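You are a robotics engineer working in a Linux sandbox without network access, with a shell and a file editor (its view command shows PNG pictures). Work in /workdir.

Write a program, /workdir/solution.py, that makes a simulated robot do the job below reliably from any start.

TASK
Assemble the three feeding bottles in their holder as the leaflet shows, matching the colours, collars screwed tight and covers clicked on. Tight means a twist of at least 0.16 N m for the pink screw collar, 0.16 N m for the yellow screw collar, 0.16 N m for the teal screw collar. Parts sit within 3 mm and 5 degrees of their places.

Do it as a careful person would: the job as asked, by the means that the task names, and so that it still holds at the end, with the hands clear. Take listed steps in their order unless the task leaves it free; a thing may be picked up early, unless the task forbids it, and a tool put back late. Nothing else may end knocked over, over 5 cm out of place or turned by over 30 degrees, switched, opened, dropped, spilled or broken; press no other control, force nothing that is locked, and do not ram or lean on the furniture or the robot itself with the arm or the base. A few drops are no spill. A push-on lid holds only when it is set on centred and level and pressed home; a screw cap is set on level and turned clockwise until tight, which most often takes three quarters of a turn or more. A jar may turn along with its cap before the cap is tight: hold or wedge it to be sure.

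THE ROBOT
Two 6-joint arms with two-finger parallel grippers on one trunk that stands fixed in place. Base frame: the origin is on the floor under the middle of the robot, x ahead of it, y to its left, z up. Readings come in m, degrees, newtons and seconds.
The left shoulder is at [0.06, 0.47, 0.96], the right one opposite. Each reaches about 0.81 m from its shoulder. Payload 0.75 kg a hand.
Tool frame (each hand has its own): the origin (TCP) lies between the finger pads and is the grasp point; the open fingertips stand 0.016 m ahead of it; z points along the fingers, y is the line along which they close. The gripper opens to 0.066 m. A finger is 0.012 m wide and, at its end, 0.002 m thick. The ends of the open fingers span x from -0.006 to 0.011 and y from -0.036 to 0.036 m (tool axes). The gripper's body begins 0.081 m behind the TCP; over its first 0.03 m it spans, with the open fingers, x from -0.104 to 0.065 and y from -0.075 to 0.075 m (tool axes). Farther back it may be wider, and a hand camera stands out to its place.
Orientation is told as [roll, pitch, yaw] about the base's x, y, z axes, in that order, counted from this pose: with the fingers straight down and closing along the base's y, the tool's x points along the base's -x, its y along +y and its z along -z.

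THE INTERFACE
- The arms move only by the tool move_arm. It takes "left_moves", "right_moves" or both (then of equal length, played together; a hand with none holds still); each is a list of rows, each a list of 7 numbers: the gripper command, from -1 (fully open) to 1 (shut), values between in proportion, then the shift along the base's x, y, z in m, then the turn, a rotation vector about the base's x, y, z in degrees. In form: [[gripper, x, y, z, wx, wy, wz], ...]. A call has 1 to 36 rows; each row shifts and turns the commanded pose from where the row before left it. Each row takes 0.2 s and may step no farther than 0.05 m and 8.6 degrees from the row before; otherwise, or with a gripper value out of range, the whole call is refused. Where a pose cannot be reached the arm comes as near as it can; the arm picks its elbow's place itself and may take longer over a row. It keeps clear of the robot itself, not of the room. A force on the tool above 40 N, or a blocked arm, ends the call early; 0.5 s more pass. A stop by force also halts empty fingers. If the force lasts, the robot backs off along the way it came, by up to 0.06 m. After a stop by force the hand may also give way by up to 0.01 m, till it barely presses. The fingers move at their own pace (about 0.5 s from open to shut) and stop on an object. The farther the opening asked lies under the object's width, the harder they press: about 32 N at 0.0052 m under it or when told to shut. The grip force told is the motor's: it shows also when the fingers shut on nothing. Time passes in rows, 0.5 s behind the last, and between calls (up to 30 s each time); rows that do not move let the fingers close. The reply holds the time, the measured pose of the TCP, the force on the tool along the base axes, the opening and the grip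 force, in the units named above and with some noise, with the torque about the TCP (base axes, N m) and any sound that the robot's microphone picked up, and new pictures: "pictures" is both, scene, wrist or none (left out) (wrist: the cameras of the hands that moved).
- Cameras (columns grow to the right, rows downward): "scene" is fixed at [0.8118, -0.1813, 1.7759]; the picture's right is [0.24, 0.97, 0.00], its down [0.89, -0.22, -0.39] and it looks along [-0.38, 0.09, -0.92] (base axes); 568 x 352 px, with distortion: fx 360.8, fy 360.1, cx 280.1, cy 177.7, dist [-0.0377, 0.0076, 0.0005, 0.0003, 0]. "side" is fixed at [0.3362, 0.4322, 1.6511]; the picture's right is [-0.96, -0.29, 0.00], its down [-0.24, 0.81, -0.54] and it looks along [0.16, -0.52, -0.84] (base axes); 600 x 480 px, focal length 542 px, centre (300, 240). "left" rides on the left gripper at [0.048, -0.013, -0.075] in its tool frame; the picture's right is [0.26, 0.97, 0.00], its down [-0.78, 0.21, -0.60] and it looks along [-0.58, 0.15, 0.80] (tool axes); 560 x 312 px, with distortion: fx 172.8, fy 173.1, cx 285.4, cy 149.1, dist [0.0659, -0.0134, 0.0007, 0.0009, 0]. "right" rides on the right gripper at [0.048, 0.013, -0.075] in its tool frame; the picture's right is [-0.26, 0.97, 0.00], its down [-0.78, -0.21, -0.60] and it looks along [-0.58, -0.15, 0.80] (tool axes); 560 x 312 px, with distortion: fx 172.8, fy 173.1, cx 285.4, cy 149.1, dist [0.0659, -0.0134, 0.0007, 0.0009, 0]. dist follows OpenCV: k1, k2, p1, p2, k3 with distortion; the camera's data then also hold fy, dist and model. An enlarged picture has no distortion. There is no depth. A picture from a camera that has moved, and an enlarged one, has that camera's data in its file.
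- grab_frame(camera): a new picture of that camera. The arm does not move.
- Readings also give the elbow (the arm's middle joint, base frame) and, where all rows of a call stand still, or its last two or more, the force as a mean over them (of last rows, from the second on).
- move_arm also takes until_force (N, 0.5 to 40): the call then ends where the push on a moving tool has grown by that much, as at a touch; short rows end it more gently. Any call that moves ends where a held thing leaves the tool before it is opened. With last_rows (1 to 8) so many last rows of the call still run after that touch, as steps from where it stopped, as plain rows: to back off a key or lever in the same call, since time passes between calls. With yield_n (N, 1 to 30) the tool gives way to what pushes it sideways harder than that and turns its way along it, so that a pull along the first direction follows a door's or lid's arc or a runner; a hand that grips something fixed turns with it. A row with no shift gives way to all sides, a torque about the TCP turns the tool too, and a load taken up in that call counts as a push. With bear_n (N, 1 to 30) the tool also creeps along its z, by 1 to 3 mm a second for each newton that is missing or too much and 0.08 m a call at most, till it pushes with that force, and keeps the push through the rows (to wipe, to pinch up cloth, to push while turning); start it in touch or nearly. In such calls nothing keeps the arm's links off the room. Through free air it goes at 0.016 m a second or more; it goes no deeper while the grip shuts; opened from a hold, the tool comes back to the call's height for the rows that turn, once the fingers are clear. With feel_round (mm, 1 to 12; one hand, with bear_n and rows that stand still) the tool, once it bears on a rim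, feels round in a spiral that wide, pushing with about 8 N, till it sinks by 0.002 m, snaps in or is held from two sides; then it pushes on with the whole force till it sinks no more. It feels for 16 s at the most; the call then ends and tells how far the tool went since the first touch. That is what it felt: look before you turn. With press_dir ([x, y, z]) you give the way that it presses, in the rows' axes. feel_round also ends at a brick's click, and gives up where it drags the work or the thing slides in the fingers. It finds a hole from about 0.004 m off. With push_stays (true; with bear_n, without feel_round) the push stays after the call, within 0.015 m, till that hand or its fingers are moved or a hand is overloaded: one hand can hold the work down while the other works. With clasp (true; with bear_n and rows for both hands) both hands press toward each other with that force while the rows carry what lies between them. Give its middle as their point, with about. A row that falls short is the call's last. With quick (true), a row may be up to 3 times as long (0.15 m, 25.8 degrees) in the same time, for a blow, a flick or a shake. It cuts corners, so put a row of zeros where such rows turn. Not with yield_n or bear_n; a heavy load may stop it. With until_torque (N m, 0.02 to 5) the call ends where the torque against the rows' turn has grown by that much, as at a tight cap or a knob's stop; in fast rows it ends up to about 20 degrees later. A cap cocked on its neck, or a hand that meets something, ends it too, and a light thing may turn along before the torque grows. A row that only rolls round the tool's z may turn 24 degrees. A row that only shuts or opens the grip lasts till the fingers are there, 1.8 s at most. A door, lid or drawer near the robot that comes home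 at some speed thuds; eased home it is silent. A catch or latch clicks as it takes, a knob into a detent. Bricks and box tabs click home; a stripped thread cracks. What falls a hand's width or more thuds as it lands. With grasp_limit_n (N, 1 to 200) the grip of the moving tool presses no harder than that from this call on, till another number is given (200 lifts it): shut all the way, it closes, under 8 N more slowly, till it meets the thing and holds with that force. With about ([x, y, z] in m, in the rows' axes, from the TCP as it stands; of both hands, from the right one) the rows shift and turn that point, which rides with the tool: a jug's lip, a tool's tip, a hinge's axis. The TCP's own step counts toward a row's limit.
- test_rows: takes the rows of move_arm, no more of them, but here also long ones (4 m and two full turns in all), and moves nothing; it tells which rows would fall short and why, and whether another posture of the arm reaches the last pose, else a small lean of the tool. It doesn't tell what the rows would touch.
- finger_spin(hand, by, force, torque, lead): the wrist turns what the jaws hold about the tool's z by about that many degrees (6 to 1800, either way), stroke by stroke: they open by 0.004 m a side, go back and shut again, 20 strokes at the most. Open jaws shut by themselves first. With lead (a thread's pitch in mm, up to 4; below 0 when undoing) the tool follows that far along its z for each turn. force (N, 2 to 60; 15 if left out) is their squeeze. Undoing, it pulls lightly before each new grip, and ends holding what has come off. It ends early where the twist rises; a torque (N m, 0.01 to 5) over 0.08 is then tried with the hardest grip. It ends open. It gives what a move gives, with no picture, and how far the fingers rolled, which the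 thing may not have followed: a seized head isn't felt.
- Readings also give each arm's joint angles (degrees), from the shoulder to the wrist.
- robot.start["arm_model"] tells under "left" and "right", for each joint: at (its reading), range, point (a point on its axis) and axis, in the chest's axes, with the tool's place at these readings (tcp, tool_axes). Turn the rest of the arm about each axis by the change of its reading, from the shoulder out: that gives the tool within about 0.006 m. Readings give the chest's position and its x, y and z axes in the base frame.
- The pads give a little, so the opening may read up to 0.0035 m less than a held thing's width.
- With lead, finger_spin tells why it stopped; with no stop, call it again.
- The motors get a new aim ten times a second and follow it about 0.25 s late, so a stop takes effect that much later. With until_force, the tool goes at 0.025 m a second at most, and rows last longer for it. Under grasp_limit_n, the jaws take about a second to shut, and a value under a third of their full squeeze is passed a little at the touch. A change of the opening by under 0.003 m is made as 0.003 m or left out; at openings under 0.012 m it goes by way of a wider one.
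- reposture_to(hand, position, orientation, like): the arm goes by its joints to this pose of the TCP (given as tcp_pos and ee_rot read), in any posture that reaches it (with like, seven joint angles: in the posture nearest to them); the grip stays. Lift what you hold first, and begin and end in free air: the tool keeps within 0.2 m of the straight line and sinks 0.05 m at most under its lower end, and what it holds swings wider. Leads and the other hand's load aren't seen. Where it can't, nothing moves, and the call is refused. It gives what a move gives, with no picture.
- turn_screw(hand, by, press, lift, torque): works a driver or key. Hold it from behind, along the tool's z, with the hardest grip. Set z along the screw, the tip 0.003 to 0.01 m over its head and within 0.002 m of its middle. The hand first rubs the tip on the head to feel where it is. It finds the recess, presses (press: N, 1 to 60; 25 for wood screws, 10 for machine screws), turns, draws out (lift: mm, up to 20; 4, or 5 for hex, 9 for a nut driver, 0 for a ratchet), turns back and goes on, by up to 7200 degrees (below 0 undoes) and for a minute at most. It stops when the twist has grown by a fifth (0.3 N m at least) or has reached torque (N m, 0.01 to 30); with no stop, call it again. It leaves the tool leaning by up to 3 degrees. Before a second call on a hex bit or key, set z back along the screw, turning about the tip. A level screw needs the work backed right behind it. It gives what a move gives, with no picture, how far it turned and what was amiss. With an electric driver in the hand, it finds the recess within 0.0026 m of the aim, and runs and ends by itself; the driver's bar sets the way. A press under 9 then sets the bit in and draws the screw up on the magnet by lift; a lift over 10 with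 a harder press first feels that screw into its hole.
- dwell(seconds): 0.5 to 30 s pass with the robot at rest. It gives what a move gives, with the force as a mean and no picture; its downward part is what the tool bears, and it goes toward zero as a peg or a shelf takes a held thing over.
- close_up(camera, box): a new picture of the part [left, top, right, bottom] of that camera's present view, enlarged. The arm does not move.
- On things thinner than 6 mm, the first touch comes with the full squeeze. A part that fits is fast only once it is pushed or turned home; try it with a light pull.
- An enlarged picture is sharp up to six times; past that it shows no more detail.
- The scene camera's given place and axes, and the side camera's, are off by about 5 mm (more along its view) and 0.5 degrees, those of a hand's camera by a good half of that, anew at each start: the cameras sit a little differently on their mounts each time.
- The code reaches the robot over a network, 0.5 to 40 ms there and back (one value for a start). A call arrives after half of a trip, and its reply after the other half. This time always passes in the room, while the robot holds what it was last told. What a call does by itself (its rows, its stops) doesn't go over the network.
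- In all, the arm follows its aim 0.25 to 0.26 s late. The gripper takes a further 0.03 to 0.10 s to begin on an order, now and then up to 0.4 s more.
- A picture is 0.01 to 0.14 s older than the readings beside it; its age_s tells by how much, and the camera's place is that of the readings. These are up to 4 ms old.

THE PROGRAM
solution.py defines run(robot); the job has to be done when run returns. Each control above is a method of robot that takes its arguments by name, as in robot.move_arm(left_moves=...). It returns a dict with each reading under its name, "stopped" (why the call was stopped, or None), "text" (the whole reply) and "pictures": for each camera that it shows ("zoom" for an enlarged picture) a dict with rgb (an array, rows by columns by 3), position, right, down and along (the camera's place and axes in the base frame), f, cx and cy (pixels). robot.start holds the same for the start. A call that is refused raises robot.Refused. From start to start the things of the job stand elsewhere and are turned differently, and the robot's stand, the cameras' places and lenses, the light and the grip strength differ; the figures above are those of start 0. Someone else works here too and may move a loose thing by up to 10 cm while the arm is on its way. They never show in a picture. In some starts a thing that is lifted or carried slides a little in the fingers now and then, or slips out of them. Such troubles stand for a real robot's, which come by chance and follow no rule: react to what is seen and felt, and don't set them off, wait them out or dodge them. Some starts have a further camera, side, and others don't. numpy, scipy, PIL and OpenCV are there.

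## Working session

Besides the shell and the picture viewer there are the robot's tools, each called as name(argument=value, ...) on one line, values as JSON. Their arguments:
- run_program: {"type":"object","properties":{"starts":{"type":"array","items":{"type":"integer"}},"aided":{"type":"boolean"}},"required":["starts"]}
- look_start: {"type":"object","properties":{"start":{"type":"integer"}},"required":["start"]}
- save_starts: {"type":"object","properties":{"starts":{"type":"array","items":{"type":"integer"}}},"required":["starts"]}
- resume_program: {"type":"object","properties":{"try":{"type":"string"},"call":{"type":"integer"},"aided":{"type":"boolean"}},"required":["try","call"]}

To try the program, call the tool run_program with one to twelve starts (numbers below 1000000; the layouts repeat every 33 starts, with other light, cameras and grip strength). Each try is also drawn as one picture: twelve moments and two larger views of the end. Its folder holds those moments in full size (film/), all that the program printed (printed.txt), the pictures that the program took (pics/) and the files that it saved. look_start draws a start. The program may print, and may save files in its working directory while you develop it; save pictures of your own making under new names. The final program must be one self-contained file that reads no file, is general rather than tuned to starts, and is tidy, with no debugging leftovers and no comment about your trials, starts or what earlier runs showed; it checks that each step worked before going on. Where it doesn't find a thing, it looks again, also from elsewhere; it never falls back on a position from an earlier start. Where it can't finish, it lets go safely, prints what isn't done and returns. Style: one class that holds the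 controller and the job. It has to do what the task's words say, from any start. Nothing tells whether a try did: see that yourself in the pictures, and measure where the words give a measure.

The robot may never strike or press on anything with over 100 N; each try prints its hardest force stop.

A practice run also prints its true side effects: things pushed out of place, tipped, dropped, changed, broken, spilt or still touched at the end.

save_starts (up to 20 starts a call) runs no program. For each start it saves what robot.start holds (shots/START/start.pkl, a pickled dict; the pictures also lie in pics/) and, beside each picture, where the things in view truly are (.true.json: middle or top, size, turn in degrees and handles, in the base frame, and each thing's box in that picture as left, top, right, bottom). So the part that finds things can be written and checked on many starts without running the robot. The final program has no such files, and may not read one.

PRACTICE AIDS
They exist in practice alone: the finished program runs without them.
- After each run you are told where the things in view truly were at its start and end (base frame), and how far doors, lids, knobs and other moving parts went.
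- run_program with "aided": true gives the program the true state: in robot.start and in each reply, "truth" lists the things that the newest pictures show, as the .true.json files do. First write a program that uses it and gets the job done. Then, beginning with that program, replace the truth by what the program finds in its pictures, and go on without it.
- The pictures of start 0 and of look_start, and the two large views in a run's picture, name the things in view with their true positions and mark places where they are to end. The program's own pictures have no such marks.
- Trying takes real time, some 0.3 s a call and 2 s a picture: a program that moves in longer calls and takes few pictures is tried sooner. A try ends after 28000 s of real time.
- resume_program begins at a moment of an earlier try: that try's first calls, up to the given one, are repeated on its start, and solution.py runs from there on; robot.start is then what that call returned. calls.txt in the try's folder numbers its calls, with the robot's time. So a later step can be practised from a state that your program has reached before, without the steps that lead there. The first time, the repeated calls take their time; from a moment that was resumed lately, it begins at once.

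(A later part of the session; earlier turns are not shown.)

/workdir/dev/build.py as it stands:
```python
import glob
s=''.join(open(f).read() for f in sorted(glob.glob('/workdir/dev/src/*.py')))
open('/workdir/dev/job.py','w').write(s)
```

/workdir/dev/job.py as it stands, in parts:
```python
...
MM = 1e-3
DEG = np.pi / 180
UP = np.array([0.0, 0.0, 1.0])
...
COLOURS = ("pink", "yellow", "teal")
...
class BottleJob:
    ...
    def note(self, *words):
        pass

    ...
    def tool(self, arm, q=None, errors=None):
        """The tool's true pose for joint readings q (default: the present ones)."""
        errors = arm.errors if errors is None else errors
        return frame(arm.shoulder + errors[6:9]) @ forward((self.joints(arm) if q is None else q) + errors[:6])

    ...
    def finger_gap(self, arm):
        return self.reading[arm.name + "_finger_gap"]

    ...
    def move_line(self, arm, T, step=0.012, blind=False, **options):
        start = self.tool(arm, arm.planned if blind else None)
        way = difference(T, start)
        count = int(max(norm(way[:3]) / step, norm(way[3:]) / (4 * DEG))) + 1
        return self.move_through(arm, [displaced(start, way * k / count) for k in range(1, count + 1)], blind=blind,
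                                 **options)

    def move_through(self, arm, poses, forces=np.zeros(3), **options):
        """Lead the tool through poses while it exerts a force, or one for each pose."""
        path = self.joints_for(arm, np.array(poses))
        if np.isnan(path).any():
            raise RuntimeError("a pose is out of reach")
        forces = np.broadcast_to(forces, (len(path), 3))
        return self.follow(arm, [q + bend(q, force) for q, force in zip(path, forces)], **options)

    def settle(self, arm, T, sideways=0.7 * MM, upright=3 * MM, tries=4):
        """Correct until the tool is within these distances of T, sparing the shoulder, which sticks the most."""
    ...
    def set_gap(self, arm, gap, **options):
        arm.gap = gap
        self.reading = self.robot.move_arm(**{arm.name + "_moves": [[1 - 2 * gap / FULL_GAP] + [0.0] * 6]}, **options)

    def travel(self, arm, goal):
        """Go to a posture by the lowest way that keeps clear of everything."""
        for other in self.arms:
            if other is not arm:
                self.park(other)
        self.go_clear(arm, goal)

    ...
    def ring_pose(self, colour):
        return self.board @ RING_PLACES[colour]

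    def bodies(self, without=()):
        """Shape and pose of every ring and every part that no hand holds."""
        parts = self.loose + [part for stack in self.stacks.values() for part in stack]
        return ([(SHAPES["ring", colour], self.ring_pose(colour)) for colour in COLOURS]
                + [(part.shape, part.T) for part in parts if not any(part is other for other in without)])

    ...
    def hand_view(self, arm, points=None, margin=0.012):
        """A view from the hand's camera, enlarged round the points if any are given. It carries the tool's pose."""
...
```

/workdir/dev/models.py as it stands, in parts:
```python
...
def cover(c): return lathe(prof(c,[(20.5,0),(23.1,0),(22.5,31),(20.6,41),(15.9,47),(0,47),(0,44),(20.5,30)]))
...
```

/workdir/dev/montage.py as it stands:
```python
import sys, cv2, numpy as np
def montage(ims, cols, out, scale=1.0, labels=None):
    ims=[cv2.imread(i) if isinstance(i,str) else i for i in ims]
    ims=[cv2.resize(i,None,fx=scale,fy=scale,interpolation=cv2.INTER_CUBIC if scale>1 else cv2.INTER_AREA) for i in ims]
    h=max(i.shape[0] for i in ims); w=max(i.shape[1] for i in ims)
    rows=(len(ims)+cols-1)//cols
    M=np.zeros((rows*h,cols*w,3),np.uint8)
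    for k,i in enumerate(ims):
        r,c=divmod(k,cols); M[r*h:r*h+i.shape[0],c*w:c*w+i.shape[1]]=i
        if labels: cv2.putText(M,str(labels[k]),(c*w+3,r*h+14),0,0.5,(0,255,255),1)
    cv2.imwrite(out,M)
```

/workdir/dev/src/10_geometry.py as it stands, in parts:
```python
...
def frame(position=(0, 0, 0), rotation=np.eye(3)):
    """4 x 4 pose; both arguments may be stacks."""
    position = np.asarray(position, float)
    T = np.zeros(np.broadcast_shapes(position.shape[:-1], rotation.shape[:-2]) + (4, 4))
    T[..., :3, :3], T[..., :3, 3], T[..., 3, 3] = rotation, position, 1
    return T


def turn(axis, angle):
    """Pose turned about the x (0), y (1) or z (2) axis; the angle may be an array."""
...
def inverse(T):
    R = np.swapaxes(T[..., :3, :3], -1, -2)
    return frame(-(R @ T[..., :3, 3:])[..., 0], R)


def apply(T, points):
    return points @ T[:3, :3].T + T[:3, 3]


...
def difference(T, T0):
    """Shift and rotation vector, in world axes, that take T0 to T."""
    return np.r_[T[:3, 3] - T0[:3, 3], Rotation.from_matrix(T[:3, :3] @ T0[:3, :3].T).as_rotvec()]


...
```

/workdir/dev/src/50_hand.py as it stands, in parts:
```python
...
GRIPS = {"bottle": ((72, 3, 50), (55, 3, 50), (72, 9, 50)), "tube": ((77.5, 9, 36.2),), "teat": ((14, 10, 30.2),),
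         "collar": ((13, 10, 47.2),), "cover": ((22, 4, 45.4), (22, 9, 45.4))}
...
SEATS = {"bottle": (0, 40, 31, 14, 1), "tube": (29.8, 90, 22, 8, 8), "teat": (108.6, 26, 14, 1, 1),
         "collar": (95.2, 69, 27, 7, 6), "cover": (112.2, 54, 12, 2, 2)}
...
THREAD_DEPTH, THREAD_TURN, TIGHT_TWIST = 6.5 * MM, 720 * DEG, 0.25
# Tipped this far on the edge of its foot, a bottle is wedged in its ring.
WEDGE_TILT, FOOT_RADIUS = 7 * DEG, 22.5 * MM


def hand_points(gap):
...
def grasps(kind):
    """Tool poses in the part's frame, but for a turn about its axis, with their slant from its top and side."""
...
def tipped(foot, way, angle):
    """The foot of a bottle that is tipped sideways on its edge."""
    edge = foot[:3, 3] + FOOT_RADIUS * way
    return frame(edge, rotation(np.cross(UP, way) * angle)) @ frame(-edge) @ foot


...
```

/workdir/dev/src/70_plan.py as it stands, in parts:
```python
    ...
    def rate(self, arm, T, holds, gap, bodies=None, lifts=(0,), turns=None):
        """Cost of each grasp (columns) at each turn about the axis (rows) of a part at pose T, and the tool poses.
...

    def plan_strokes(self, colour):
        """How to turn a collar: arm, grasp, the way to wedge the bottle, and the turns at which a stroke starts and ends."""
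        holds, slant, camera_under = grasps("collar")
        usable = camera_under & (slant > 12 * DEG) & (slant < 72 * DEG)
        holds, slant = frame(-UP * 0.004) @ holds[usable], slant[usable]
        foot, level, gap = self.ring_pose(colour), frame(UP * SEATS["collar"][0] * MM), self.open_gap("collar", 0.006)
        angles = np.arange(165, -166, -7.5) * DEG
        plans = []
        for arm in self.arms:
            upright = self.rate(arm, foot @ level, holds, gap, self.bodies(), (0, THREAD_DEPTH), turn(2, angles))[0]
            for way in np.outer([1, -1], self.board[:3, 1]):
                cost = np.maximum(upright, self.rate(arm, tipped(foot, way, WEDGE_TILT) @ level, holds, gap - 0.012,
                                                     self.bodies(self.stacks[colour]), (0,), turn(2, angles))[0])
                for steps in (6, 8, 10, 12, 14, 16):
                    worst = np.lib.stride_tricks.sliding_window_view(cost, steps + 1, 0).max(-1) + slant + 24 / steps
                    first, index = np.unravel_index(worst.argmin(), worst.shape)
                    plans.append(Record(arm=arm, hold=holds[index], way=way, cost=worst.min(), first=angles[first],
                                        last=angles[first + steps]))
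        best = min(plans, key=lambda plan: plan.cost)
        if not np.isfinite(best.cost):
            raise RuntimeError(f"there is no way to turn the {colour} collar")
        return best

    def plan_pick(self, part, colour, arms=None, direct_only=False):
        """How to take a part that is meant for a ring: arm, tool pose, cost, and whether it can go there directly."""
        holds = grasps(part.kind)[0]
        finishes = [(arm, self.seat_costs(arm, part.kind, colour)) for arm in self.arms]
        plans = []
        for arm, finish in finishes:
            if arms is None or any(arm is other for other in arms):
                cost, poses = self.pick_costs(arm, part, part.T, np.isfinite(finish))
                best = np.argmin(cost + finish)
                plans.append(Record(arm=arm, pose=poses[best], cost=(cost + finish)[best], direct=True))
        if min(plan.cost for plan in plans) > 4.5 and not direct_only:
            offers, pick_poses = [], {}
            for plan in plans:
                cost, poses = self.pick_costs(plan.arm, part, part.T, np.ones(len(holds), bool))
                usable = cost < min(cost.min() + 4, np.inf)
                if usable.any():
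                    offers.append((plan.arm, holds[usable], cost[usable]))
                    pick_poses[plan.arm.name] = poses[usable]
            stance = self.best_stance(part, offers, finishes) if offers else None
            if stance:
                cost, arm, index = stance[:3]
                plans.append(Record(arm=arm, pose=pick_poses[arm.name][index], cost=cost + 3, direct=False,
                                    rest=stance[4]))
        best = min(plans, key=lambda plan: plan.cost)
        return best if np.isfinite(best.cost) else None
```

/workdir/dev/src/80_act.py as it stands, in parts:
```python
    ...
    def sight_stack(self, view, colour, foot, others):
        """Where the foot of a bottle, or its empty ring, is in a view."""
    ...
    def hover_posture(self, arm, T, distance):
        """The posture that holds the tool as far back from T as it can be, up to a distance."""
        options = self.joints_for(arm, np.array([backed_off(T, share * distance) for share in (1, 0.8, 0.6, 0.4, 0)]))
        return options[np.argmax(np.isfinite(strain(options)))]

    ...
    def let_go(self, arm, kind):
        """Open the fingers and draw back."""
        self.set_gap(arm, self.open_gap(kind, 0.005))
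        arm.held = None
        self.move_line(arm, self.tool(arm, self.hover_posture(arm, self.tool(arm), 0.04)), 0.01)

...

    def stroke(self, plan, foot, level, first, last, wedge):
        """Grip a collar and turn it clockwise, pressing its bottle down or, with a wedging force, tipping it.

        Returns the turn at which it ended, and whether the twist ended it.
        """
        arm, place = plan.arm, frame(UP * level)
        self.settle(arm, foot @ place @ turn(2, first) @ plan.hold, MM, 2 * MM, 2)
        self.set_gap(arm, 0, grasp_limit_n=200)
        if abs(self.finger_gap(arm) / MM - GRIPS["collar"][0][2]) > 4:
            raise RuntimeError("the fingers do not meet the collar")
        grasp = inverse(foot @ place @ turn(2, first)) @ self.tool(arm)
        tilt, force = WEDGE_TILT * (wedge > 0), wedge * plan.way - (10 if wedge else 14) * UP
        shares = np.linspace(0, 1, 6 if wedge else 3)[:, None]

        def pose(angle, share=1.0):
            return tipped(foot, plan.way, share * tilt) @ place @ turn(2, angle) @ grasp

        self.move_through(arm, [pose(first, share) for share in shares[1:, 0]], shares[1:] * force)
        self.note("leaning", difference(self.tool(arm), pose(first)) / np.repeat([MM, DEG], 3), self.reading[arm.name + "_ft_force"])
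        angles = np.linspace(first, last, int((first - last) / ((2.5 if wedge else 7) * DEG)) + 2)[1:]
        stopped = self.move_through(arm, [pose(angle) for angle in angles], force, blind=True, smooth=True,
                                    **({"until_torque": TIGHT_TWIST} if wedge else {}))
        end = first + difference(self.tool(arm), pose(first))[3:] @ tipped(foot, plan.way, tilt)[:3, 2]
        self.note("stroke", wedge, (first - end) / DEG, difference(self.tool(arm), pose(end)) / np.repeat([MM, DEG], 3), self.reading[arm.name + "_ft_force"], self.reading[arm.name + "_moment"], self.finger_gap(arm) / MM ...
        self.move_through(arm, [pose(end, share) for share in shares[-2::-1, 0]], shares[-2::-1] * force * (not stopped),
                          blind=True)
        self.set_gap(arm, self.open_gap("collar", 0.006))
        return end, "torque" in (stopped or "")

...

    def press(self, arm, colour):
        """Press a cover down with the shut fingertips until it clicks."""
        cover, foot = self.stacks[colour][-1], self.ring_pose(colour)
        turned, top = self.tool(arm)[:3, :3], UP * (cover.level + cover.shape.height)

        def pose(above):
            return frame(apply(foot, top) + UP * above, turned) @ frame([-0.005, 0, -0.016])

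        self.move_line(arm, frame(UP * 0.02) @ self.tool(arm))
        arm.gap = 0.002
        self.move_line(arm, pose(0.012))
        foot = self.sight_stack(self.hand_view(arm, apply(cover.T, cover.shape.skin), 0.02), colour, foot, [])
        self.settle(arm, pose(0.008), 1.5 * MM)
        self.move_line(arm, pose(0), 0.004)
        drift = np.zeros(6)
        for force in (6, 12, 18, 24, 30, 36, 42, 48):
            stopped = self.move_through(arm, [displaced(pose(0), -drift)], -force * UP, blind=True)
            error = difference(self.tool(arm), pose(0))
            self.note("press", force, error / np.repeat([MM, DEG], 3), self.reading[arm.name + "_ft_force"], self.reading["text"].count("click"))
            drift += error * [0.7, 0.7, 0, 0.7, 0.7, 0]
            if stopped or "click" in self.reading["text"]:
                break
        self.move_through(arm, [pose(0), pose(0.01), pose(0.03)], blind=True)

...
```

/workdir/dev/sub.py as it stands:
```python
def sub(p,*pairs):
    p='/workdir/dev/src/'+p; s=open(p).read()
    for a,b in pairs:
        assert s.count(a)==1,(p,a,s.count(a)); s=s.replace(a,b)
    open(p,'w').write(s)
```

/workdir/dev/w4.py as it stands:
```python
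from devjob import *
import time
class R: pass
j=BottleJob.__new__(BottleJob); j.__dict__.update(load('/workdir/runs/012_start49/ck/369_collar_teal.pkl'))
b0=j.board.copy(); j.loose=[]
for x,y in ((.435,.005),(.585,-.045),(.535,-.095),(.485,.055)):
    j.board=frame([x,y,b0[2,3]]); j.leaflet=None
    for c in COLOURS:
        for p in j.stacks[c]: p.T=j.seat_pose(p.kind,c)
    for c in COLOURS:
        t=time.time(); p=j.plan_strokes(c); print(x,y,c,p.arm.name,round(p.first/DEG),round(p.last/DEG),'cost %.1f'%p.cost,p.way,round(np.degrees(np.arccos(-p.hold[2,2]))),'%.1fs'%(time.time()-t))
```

View /workdir/dev/v/m.png

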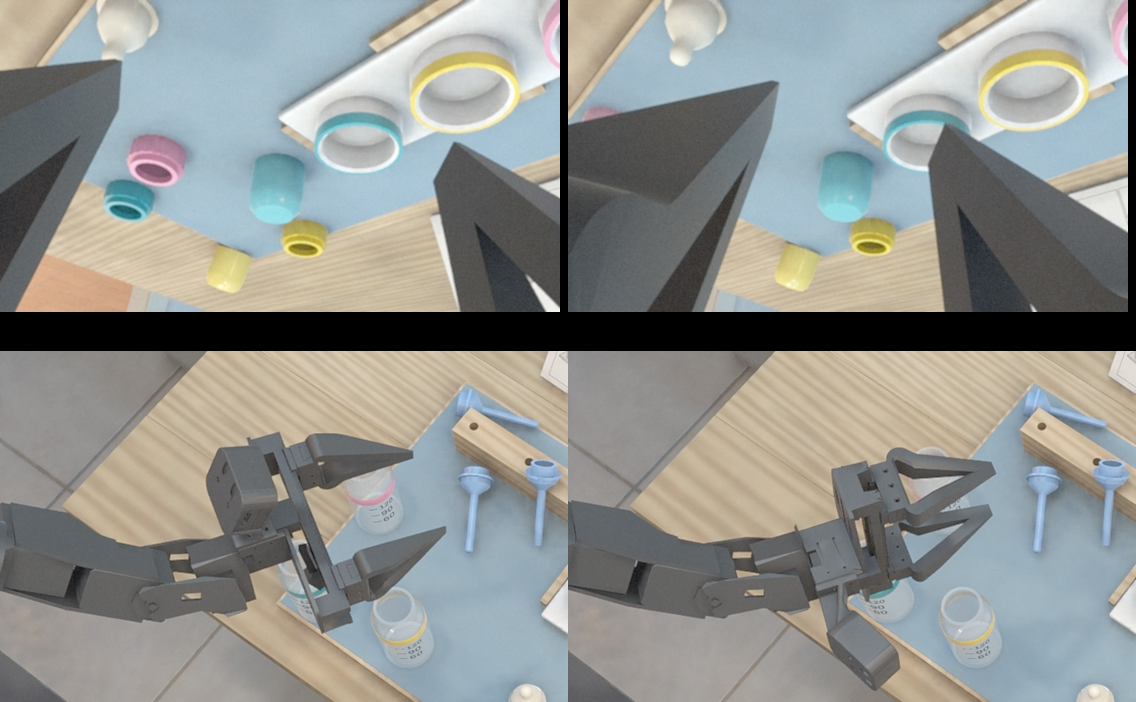

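```bash
cd /workdir/dev; python - <<'E'
from sub import sub
s=open('src/70_plan.py').read(); a=s.index('    def plan_strokes'); b=s.index('    def plan_pick')
s=s[:a]+'''    def plan_strokes(self, colour, wedged):
        """How to turn a collar: arm, grasp, the way to tip the bottle, and the turns at which a stroke starts and ends."""
        holds, slant, camera_under = grasps("collar")
        usable = camera_under & (slant > 12 * DEG) & (slant < 72 * DEG)
        holds, slant = frame(-UP * 0.002) @ holds[usable], slant[usable]
        foot, level = self.ring_pose(colour), frame(UP * SEATS["collar"][0] * MM)
        angles = np.arange(165, -166, -5) * DEG
        plans = []
        for arm in self.arms:
            upright = self.rate(arm, foot @ level, holds, STROKE_GAP, self.bodies(), (0, THREAD_DEPTH), turn(2, angles))[0]
            for way in np.outer([1, -1], self.board[:3, 1]) if wedged else np.zeros((1, 3)):
                cost = np.maximum(upright, self.rate(arm, tipped(foot, way, WEDGE_TILT) @ level, holds, STROKE_GAP - 0.008,
                                                     self.bodies(self.stacks[colour]), (0,), turn(2, angles))[0])
                for steps in range(4, 13 if wedged else 25):
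                    worst = (np.lib.stride_tricks.sliding_window_view(cost, steps + 1, 0).max(-1) + slant
                             + (12 if wedged else 30) / steps)
                    first, index = np.unravel_index(worst.argmin(), worst.shape)
                    plans.append(Record(arm=arm, hold=holds[index], way=way, cost=worst.min(), first=angles[first],
                                        last=angles[first + steps]))
        best = min(plans, key=lambda plan: plan.cost)
        if not np.isfinite(best.cost):
            raise RuntimeError(f"there is no way to turn the {colour} collar")
        return best

'''+s[b:]
open('src/70_plan.py','w').write(s)
sub('50_hand.py',('WEDGE_TILT, FOOT_RADIUS = 7 * DEG, 22.5 * MM\n','WEDGE_TILT, FOOT_RADIUS = 7 * DEG, 22.5 * MM\nSTROKE_GAP = 0.055\n'))
s=open('src/80_act.py').read(); a=s.index('    def stroke('); b=s.index('    def press(')
s=s[:a]+'''    def stroke(self, plan, foot, level, wedge):
        """Grip a collar and turn it clockwise, pressing its bottle down or, with a wedging force, tipping it.

        Returns how far it turned, and whether the twist stopped it.
        """
        arm, place = plan.arm, frame(UP * level) @ turn(2, plan.first)
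        self.settle(arm, foot @ place @ plan.hold, MM, 2 * MM, 2)
        self.set_gap(arm, 0, grasp_limit_n=200)
        if abs(self.finger_gap(arm) / MM - GRIPS["collar"][0][2]) > 4:
            raise RuntimeError("the fingers do not meet the collar")
        grasp = inverse(foot @ place) @ self.tool(arm)
        force, shares = wedge * plan.way - (10 if wedge else 14) * UP, np.linspace(0, 1, 6 if wedge else 3)

        def pose(turned, share=1.0):
            return tipped(foot, plan.way, share * WEDGE_TILT) @ place @ turn(2, -turned) @ grasp

        self.move_through(arm, [pose(0, share) for share in shares[1:]], np.outer(shares[1:], force))
        self.note("leaning", difference(self.tool(arm), pose(0)) / np.repeat([MM, DEG], 3), self.reading[arm.name + "_ft_force"])
        sweep = plan.first - plan.last
        angles = np.linspace(0, sweep, int(sweep / ((2 if wedge else 7) * DEG)) + 2)[1:]
        stopped = self.move_through(arm, [pose(angle) for angle in angles], force, blind=True, smooth=True,
                                    **({"until_torque": TIGHT_TWIST} if wedge else {}))
        turned = difference(pose(0), self.tool(arm))[3:] @ tipped(foot, plan.way, WEDGE_TILT)[:3, 2]
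        self.note("stroke", wedge, turned / DEG, difference(self.tool(arm), pose(turned)) / np.repeat([MM, DEG], 3), self.reading[arm.name + "_ft_force"], self.reading[arm.name + "_moment"], self.finger_gap(arm) / MM)
        self.note("truth", plan.colour)
        self.move_through(arm, [pose(turned, share) for share in shares[-2::-1]],
                          np.outer(shares[-2::-1], force) * (not stopped), blind=True)
        self.set_gap(arm, STROKE_GAP)
        return turned, "torque" in (stopped or "")

    def screw(self, colour):
        """Run a collar down its thread, then tighten it until the twist stops it twice in a row."""
        collar, foot, total, stops = self.stacks[colour][-1], self.ring_pose(colour), 0.0, 0
        for wedge in (0, 2, 3):
            plan, turned = self.plan_strokes(colour, wedge > 0), 0.0
            plan.colour = colour
            arm, goal = plan.arm, total + (THREAD_TURN if wedge == 0 else 0.3 * THREAD_TURN)
            self.note("strokes", arm.name, plan.first / DEG, plan.last / DEG, plan.cost, plan.way, np.degrees(np.arccos(-plan.hold[2, 2])))
            arm.gap = STROKE_GAP
            self.travel(arm, self.hover_posture(arm, collar.T @ turn(2, plan.first) @ plan.hold, 0.04))
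            while total < goal and stops < 2:
                collar.level = SEATS["collar"][0] * MM + THREAD_DEPTH * max(1 - total / THREAD_TURN, 0)
                arc = [foot @ frame(UP * collar.level) @ turn(2, plan.first - angle) @ plan.hold
                       for angle in np.linspace(turned, 0, int(abs(turned) / (8 * DEG)) + 2)]
                self.move_line(arm, arc[0], 0.01)
                self.move_through(arm, arc[1:])
                foot = self.sight_stack(self.hand_view(arm, apply(collar.T, collar.shape.skin), 0.02), colour, foot, [])
                turned, tight = self.stroke(plan, foot, collar.level, wedge)
                total += max(turned, 10 * DEG)
                stops = (stops + 1 if turned < 15 * DEG else 1) if tight else 0
            self.let_go(arm, "collar")
            if stops == 2:
                return
        raise RuntimeError(f"the {colour} collar does not get tight")

'''+s[b:]
open('src/80_act.py','w').write(s)
s=open('w4.py').read()
s=s.replace("    for c in COLOURS:\n        t=time","    for c,w in [(c,w) for c in COLOURS for w in (0,1)]:\n        t=time").replace('plan_strokes(c)','plan_strokes(c,w)').replace(",'%.1fs'%(time.time()-t))",",end='\\n' if w else ' | ')").replace("p.way,","p.way[1],")
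open('w4.py','w').write(s)
E
python build.py; python w4.py
```

```text
0.435 0.005 pink left 15 -105 cost 1.6 0.0 15 | 0.435 0.005 pink left -10 -70 cost 1.3 1.0 15
0.435 0.005 yellow left -10 -90 cost 2.6 0.0 15 | 0.435 0.005 yellow left -55 -90 cost 2.4 1.0 15
0.435 0.005 teal right 110 -10 cost 1.6 0.0 15 | 0.435 0.005 teal right 75 15 cost 1.3 -1.0 15
0.585 -0.045 pink left -10 -70 cost 3.8 0.0 45 | 0.585 -0.045 pink left -15 -60 cost 2.6 1.0 40
0.585 -0.045 yellow right 25 0 cost 8.5 0.0 45 | 0.585 -0.045 yellow right 10 -10 cost 6.2 -1.0 65
0.585 -0.045 teal right 75 -10 cost 2.6 0.0 35 | 0.585 -0.045 teal right 65 5 cost 1.6 -1.0 30
0.535 -0.095 pink left -10 -80 cost 3.7 0.0 45 | 0.535 -0.095 pink left -15 -70 cost 2.6 1.0 40
0.535 -0.095 yellow right 75 -5 cost 3.1 0.0 20 | 0.535 -0.095 yellow right 75 15 cost 3.2 1.0 25
0.535 -0.095 teal right 95 -25 cost 1.6 0.0 15 | 0.535 -0.095 teal right 60 0 cost 1.3 -1.0 15
0.485 0.055 pink left 25 -95 cost 1.6 0.0 15 | 0.485 0.055 pink left 0 -60 cost 1.3 1.0 15
0.485 0.055 yellow left 0 -85 cost 2.5 0.0 15 | 0.485 0.055 yellow left -15 -75 cost 2.3 -1.0 20
0.485 0.055 teal right 95 -5 cost 2.3 0.0 35 | 0.485 0.055 teal right 75 15 cost 1.5 -1.0 25
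```

resume_program(try="012_start49", call=369, aided=true)

```text
start 49: the program ran to its end; ended at 1059 s after 467 calls; force stops 3, the hardest at 42 N; side effects: none; picture: runs/019_start49/film.png
truly, at the start (base frame, m): pink feeding bottle middle [0.331, -0.045, 0.805], turned 28.0 degrees; blue vent tube middle [0.326, 0.182, 0.764], turned -131.0 degrees; silicone teat middle [0.543, -0.155, 0.773], turned -111.0 degrees; yellow feeding bottle middle [0.29, 0.254, 0.805], turned -173.0 degrees; blue vent tube middle [0.481, 0.246, 0.764], turned 176.0 degrees; silicone teat middle [0.299, -0.181, 0.773], turned 100.0 degrees; teal feeding bottle middle [0.423, 0.331, 0.805], turned 83.0 degrees; blue vent tube middle [0.425, 0.173, 0.764], turned 180.0 degrees; silicone teat middle [0.563, -0.342, 0.773], turned 24.0 degrees; pink screw collar middle [0.389, -0.244, 0.763], turned -159.0 degrees; pink teat cover middle [0.545, -0.24, 0.776], turned -90.0 degrees; yellow screw collar middle [0.46, -0.163, 0.763], turned -90.0 degrees; yellow teat cover middle [0.29, -0.304, 0.776], turned 74.0 degrees; teal screw collar middle [0.335, 0.068, 0.763], turned 67.0 degrees; teal teat cover middle [0.448, -0.333, 0.776], turned -176.0 degrees; bottle work board middle [0.435, 0.005, 0.767], turned -90.0 degrees
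truly, at the end (base frame, m): pink feeding bottle middle [0.46, 0.085, 0.816], turned 13.0 degrees; blue vent tube middle [0.459, 0.004, 0.836], turned 39.0 degrees; yellow feeding bottle middle [0.458, 0.005, 0.816], turned 39.0 degrees; blue vent tube middle [0.457, -0.074, 0.836], turned 56.0 degrees; silicone teat middle [0.459, -0.074, 0.893], turned -49.0 degrees; teal feeding bottle middle [0.455, -0.074, 0.816], turned -2.0 degrees; blue vent tube middle [0.462, 0.085, 0.836], turned -31.0 degrees; pink screw collar middle [0.463, 0.085, 0.869], turned 141.0 degrees; pink teat cover middle [0.465, 0.085, 0.899], turned -107.0 degrees; yellow screw collar middle [0.461, 0.005, 0.869], turned -172.0 degrees; yellow teat cover middle [0.462, 0.005, 0.899], turned 18.0 degrees; teal screw collar middle [0.458, -0.074, 0.869], turned 32.0 degrees; teal teat cover middle [0.46, -0.074, 0.899], turned 154.0 degrees; bottle holder middle [0.455, 0.006, 0.77], turned -92.0 degrees; bottle work board middle [0.435, 0.005, 0.767], turned -90.0 degrees; bottle leaflet middle [0.741, -0.107, 0.873], turned -92.0 degrees
```

```bash
cd /workdir; sed 's/  */ /g; s/\[ /[/g; s/ \]/]/g' runs/019_start49/log.txt | grep -v -E 'stack|inspect|locate|leaning' | cut -d' ' -f4- | sed 's/bottle 0.81. //; s/(right hand)//; s/; the commanded.*//; s/holder 0.768//'| cut -c1-120; grep -i -E 'crack|sound|click' runs/019_start49/calls.log | sed 's/  */ /g' | cut -c1-30,140-400 | head
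```

```text
strokes right 110.000 -10.000 1.609 [0. 0. 0.] 15.000
stroke 0 120.317 [-6.2 3.1 -0.3 -2.1 2.5 -0.] [-1.8, -1.9, 9.8] [0.83, -0.22, 0.17] 46.300
y-5 t5 | collar 0.874 y-89 t5 |  y-90 t0
stroke 0 120.604 [-4.9 0.5 -1.6 -1.2 2.3 -0.] [-0.7, -3.1, 12.0] [0.62, -0.23, 0.07] 46.600
y-2 t4 | collar 0.873 y154 t4 |  y-90 t0
stroke 0 120.177 [-4.5 0.2 -1.2 -1.6 2.1 -0.] [-1.3, -3.8, 13.5] [0.61, -0.2, 0.12] 47.000
y-1 t3 | collar 0.872 y36 t3 |  y-90 t0
stroke 0 120.296 [-5.3 0.1 -1.6 -1.2 2.3 -0.] [-1.9, -2.6, 11.8] [0.57, -0.32, 0.14] 46.600
y-1 t5 | collar 0.871 y-83 t5 |  y-90 t0
stroke 0 120.226 [-2.7 -0.1 -0.9 -0.8 2. -0.] [0.6, -1.4, 12.4] [0.72, -0.33, 0.08] 46.300
y-1 t3 | collar 0.87 y158 t3 |  y-90 t0
stroke 0 119.548 [-5.9 1.4 -0.4 -1.4 2. -0.] [-0.6, -2.1, 14.0] [0.57, -0.12, 0.29] 46.300
y-1 t5 | collar 0.869 y45 t5 |  y-90 t0
strokes right 75.000 15.000 1.300 [-0.002 -1. -0.] 15.000
stopped: stopped in row 9 : the torque grew by the amount asked
stroke 2 11.347 [-3.9 -1.9 0.4 -1.6 -0.4 -0.1] [3.8, 2.9, -1.3] [-0.25, 0.06, -0.02] 46.400
y-1 t11 | collar 0.87 y33 t11 |  y-91 t0
stopped: stopped in row 4 : the torque grew by the amount asked
stroke 2 1.884 [-1.9 -3.1 -0.8 -1.2 -0.7 -0.1] [0.7, 0.4, -0.3] [-0.01, -0.14, -0.03] 46.600
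y-1 t10 | collar 0.87 y33 t10 |  y-91 t0
strokes left 5.000 -100.000 2.688 [0. 0. 0.] 20.000
stroke 0 105.091 [3.9 6.4 -1.2 2.5 1.1 -0.] [-3.1, 1.6, 12.1] [-0.17, -0.59, 0.17] 46.300
y94 t3 | collar 0.874 y140 t3 |  y-91 t0
stroke 0 105.064 [2. 5.5 -1.5 2.6 1.1 -0.] [-5.3, 2.9, 14.3] [-0.17, -0.44, 0.14] 47.000
y92 t2 | collar 0.872 y34 t2 |  y-91 t0
stroke 0 104.871 [1.8 5.8 -2.2 2.4 0.7 -0.] [-5.2, 2.7, 14.6] [-0.23, -0.43, 0.13] 46.300
y89 t2 | collar 0.872 y-69 t2 |  y-91 t0
stroke 0 105.227 [1.9 5.3 -2. 2.4 0.9 -0.] [-3.0, 2.0, 13.7] [-0.3, -0.67, 0.16] 46.300
y88 t1 | collar 0.871 y-174 t1 |  y-91 t0
stroke 0 105.028 [2.4 6.6 -1.8 2.3 0.9 -0.] [-3.2, 2.5, 12.6] [-0.24, -0.48, 0.11] 47.000
y88 t2 | collar 0.87 y81 t2 |  y-91 t0
stroke 0 105.155 [2.7 8. -1.5 2.4 1.3 -0.] [6.5, -4.6, 16.1] [0.13, -0.21, 0.05] 46.300
y88 t3 | collar 0.869 y-24 t3 |  y-91 t0
stroke 0 105.017 [3.7 5.2 -1.5 2.5 1.3 -0.] [-5.0, 3.6, 14.3] [-0.27, -0.5, 0.19] 46.300
y68 t1 | collar 0.868 y-128 t2 |  y-91 t0
strokes left -55.000 -90.000 2.703 [0.002 1. 0.] 15.000
stroke 2 35.066 [4.3 10.2 11.7 0.7 -0.6 0.1] [-8.8, 4.4, -0.7] [-0.15, 0.04, 0.01] 46.300
bottle 0.829 y38 t13 | collar 0.882 y-166 t12 | holder 0.77 y-89 t3
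stopped: stopped in row 7 (left hand): the torque grew by the amount asked
stroke 2 10.736 [-3.2 5.2 2.7 0.9 0.2 -0.] [3.5, -3.4, -1.5] [0.21, 0.08, -0.04] 46.400
bottle 0.822 y34 t10 | collar 0.875 y-172 t10 | holder 0.774 y-92 t3
stopped: stopped in row 4 (left hand): the torque grew by the amount asked
stroke 2 4.123 [-2.1 3. 0.3 0.8 0.2 -0.] [2.4, -4.1, 0.3] [0.14, 0.19, -0.01] 46.800
bottle 0.82 y38 t10 | collar 0.873 y-173 t10 | holder 0.771 y-92 t2
strokes left 15.000 -105.000 1.610 [0. 0. 0.] 15.000
stroke 0 120.201 [3.4 7.7 -6.9 2.7 2.4 -0.] [-3.6, 3.1, 8.4] [-0.26, -0.42, 0.14] 47.000
y41 t3 | collar 0.874 y51 t3 | holder 0.771 y-92 t2
stroke 0 120.181 [2.5 7. -2.7 2.1 1.2 -0.] [-2.8, 0.9, 13.7] [-0.34, -0.7, 0.13] 46.100
y43 t3 | collar 0.873 y-65 t3 | holder 0.771 y-91 t2
stroke 0 120.399 [-1.2 4.6 -2.7 2.3 1.7 -0.] [-4.7, 0.8, 13.5] [-0.15, -0.3, 0.11] 46.100
y44 t3 | collar 0.872 y177 t3 | holder 0.77 y-91 t2
stroke 0 120.374 [-0.2 4. -2.4 2.5 2. -0.] [3.6, -4.6, 18.5] [0.11, 0.06, -0.06] 46.600
y43 t3 | collar 0.871 y58 t3 | holder 0.77 y-91 t3
stroke 0 120.349 [-0.8 4.1 -3.4 2.4 1.4 -0.] [-4.7, 1.8, 15.1] [-0.18, -0.28, 0.08] 46.800
y42 t3 | collar 0.87 y-61 t3 | holder 0.77 y-91 t2
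stroke 0 119.747 [-0.6 5.6 -2.5 2. 1.5 -0.] [-4.8, 0.2, 13.4] [-0.22, -0.43, 0.28] 46.100
y37 t3 | collar 0.87 y178 t4 | holder 0.771 y-91 t2
strokes left -10.000 -70.000 1.300 [0.002 1. 0.] 15.000
stopped: stopped in row 13 (left hand): the torque grew by the amount asked
stroke 2 20.950 [-4.2 0.8 0.3 -0.1 1. -0.1] [-0.5, 0.4, 2.2] [-0.03, 0.08, -0.32] 46.300
y30 t7 | collar 0.872 y158 t7 | holder 0.77 y-92 t2
stopped: stopped in row 11 (left hand): the torque grew by the amount asked
stroke 2 17.272 [-4.7 3. -1.1 0. 0.9 -0.1] [-0.5, 1.2, 1.4] [-0.08, -0.02, -0.11] 46.100
y15 t8 | collar 0.871 y143 t8 | holder 0.771 y-91 t2
stopped: stopped in row 4 (left hand): the torque grew by the amount asked
stroke 2 4.574 [-2.8 0.7 2.4 -0.3 0.6 -0.1] [0.5, 0.0, 0.8] [-0.03, 0.14, -0.04] 46.600
bottle 0.82 y11 t8 | collar 0.873 y139 t8 | holder 0.77 y-92 t3
===== screwed real 1972 cpu 10
plan right 0.293 True
gripped 43.000 12.800 [0.5 2.4 -0.2]
seat cost 0.084
lined [-0.717 0.591 -0.74 -0.209 0.08 0.096]
===== lined cover real 2024 cpu 11
down [-2.3 0.5 5.3 -0. 0.1 0.] [2.6, 3.3, 4.5]
lined [-2.6 1. 2.5 0.2 0.4 0.1]
===== lined cover real 2047 cpu 11
down [0.4 0.4 5.6 -0.3 -0.7 0.2] [1.6, 4.7, 5.6]
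lined [0.524 0.735 -0.276 0.525 -0.691 0.168]
===== lined cover real 2067 cpu 11
down [0.9 0.3 5.5 0.5 -0. -0.3] [-5.3, -6.6, 3.7]
lined [0. 0.3 1.7 0.1 -0.1 0.1]
===== lined cover real 2096 cpu 12
down [2.4 1.3 2.4 4.4 -2.6 -0.1] [2.2, 1.3, 7.1]
seated cover d [2.1 0.1 1.3 0.6 2.8 0.] 0.87 0.99 at [28.4 81.7 124.6] tilt 2.9
press 6 [1.6 -0.1 7.4 0.9 -0.3 -0.1] [3.8, 5.8, 13.0] 0
press 12 [-0.2 -2.8 7.3 -0.1 0.1 -0.2] [-1.7, -2.2, 14.1] 0
press 18 [-1.1 -4.6 7.7 -0.9 0.2 0.] [-3.8, -5.6, 16.3] 0
press 24 [-1.1 -4.7 7.7 -1. 0.2 0.2] [-0.9, -3.5, 19.8] 0
press 30 [-1.4 -3.5 7.7 -1. 0.1 0.2] [-5.4, -8.9, 22.3] 0
press 36 [-1.2 -3.6 7.6 -0.9 0.3 0.4] [3.5, 3.7, 29.9] 0
stopped: stopped in row 1 : the force on the tool passed its limit at 41 N (the readings are from after the stop)
press 42 [-0.1 -2.4 8. -0.4 -0.1 0.3] [-3.6, -4.4, 1.7] 0
===== cover pink real 2195 cpu 12
plan right 0.871 True
gripped 43.400 12.200 [-1.6 -0.4 -1.8]
seat cost 0.000
lined [-0.17 0.818 0.31 0.751 -0.436 0.021]
===== lined cover real 2243 cpu 13
down [0.4 0.4 4.4 1.4 -0.8 0.1] [-2.9, -3.3, 4.0]
lined [-0.059 0.353 0.484 0.029 0.11 0.114]
===== lined cover real 2267 cpu 14
down [1.5 -0.1 3.7 4.1 -3. 0.1] [5.1, 5.1, 8.7]
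seated cover d [1.1 -1.1 2.8 0.6 2.3 0.] 0.84 0.94 at [25.8 -0.3 124.8] tilt 2.4
press 6 [-0.4 0.2 4.7 0.3 -0. -0.3] [-0.6, 0.2, 8.8] 0
press 12 [-1.1 -0.9 4.2 0. 0.2 -0.2] [-2.2, -1.7, 12.4] 0
press 18 [-1.9 -2.4 4.2 -0.5 0.5 -0.2] [-2.6, -2.5, 16.9] 0
press 24 [-2.5 -2.8 4.1 -0.6 0.8 -0.2] [-4.5, -5.6, 17.0] 0
press 30 [-1.6 -1.2 3.6 -0.1 0.5 -0.2] [6.0, 6.5, 24.7] 0
press 36 [-1.3 -1.3 3.3 -0.2 0.3 -0.3] [9.4, 9.4, 33.7] 0
press 42 [-1.6 -1.3 3.3 -0.2 0.4 -0.2] [5.7, 4.8, 34.6] 0
stopped: stopped in row 1 : the force on the tool passed its limit at 40 N (the readings are from after the stop)
press 48 [-1. -1.3 4.1 -0. 0.3 -0.3] [2.4, 3.3, 4.8] 0
===== cover yellow real 2332 cpu 14
plan right 0.253 True
gripped 43.700 13.400 [0.54 0.61 -0.599]
seat cost 0.000
lined [0.127 -0.387 -0.015 0.499 -0.106 -0.026]
===== lined cover real 2363 cpu 15
down [2.7 -0.4 6.4 0.2 -0.5 0.] [2.2, 1.9, 6.1]
lined [0.051 0.583 0.792 -0.001 0.051 0.036]
===== lined cover real 2375 cpu 15
down [0.6 0.7 4.7 0.7 -1. 0.1] [-1.3, -1.4, 5.5]
lined [0.4 -0.3 1.4 0.2 -0.5 -0.]
===== lined cover real 2389 cpu 16
down [2.5 0.8 2.6 3.5 -3.3 0.] [2.4, 2.1, 6.1]
seated cover d [1.5 -1. 2.9 0.5 2.7 0.] 0.85 0.96 at [23.5 -79. 125.1] tilt 2.7
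press 6 [-0. 1.1 5.3 0.4 -0.3 -0.1] [-0.2, -0.8, 10.2] 0
press 12 [-1.3 0.1 4.3 0.1 0.1 -0.2] [1.8, 1.7, 15.8] 0
press 18 [-2.1 -1.3 4.3 -0.2 0.5 -0.2] [1.0, 2.1, 21.5] 0
press 24 [-2.2 -1.7 4.3 -0.4 0.5 -0.3] [1.4, 0.1, 25.0] 0
press 30 [-2.4 -1.6 4.2 -0.3 0.5 -0.3] [1.7, 1.6, 29.4] 0
press 36 [-2.7 -2. 3.8 -0.3 0.7 -0.4] [-0.7, -0.8, 36.2] 0
press 42 [-2.4 -2.1 3.9 -0.3 0.7 -0.4] [4.1, 3.7, 39.5] 0
stopped: stopped in row 1 : the force on the tool passed its limit at 42 N (the readings are from after the stop)
press 48 [-1.5 -0.8 4.8 0. 0.2 -0.6] [3.2, 4.0, 5.4] 0
===== cover teal real 2457 cpu 16
end real 2457 cpu 16
```

```bash
cd /workdir
sed 's/.*gap [0-9.]* [-0-9.]* //; s/[a-z]* joints allow[^]]*\]//; s/[0-9.]\+/N/g' runs/019_start49/calls.log | sort | uniq -c | sort -rn | cut -c1-220 | head; grep -n -E 'cover pink|screwed|cover yellow|cover teal|lined cover' runs/019_start49/log.txt | awk '{print $2,$5,$6}' | tr '\n' ' '; python - <<'E'
import sys; sys.path.insert(0,'/workdir/dev')
from montage import montage
import glob
fs=sorted(glob.glob('/workdir/runs/019_start49/v/*cover.jpg')); print([f[-22:-4] for f in fs][-12:])
a=[f for f in fs if 'seated' in f]; b=sorted(glob.glob('/workdir/runs/019_start49/v/*stack_teal.jpg'))
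montage([[f for f in fs if 'inspect' in f][-5],[f for f in fs if 'inspect' in f][-1],a[-1],b[-1]],2,'/workdir/dev/v/m.png')
E
```

```text
    295  
     69   | stops so far: N, the hardest at N N
      5 stopped in row N (left hand): the torque grew by the amount asked; the commanded pose is now the measured one  | stopped in row N (left hand): the torque grew by the amount asked; the commanded pose is now the me
      3 stopped in row N (right hand): the force on the tool passed its limit at N N (the readings are from after the stop); the commanded pose is now the measured one  | stops so far: N, the hardest at N N | stopped in 
      2 stopped in row N (right hand): the torque grew by the amount asked; the commanded pose is now the measured one  | stopped in row N (right hand): the torque grew by the amount asked; the commanded pose is now the 
      2   | heard: snap | stops so far: N, the hardest at N N
      1   | heard: snap
683 screwed real 702 lined cover 711 lined cover 716 lined cover 724 lined cover 742 cover pink 758 lined cover 767 lined cover 787 cover yellow 805 lined cover 811 lined cover 817 lined cover 836 cover teal ['/0773_seated_cover', '/0789_locate_cover', '/0791_locate_cover', '0797_inspect_cover', '0799_inspect_cover', '0801_inspect_cover', '0807_inspect_cover', '0810_inspect_cover', '0813_inspect_cover', '0816_inspect_cover', '0819_inspect_cover', '/0822_seated_cover']
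```

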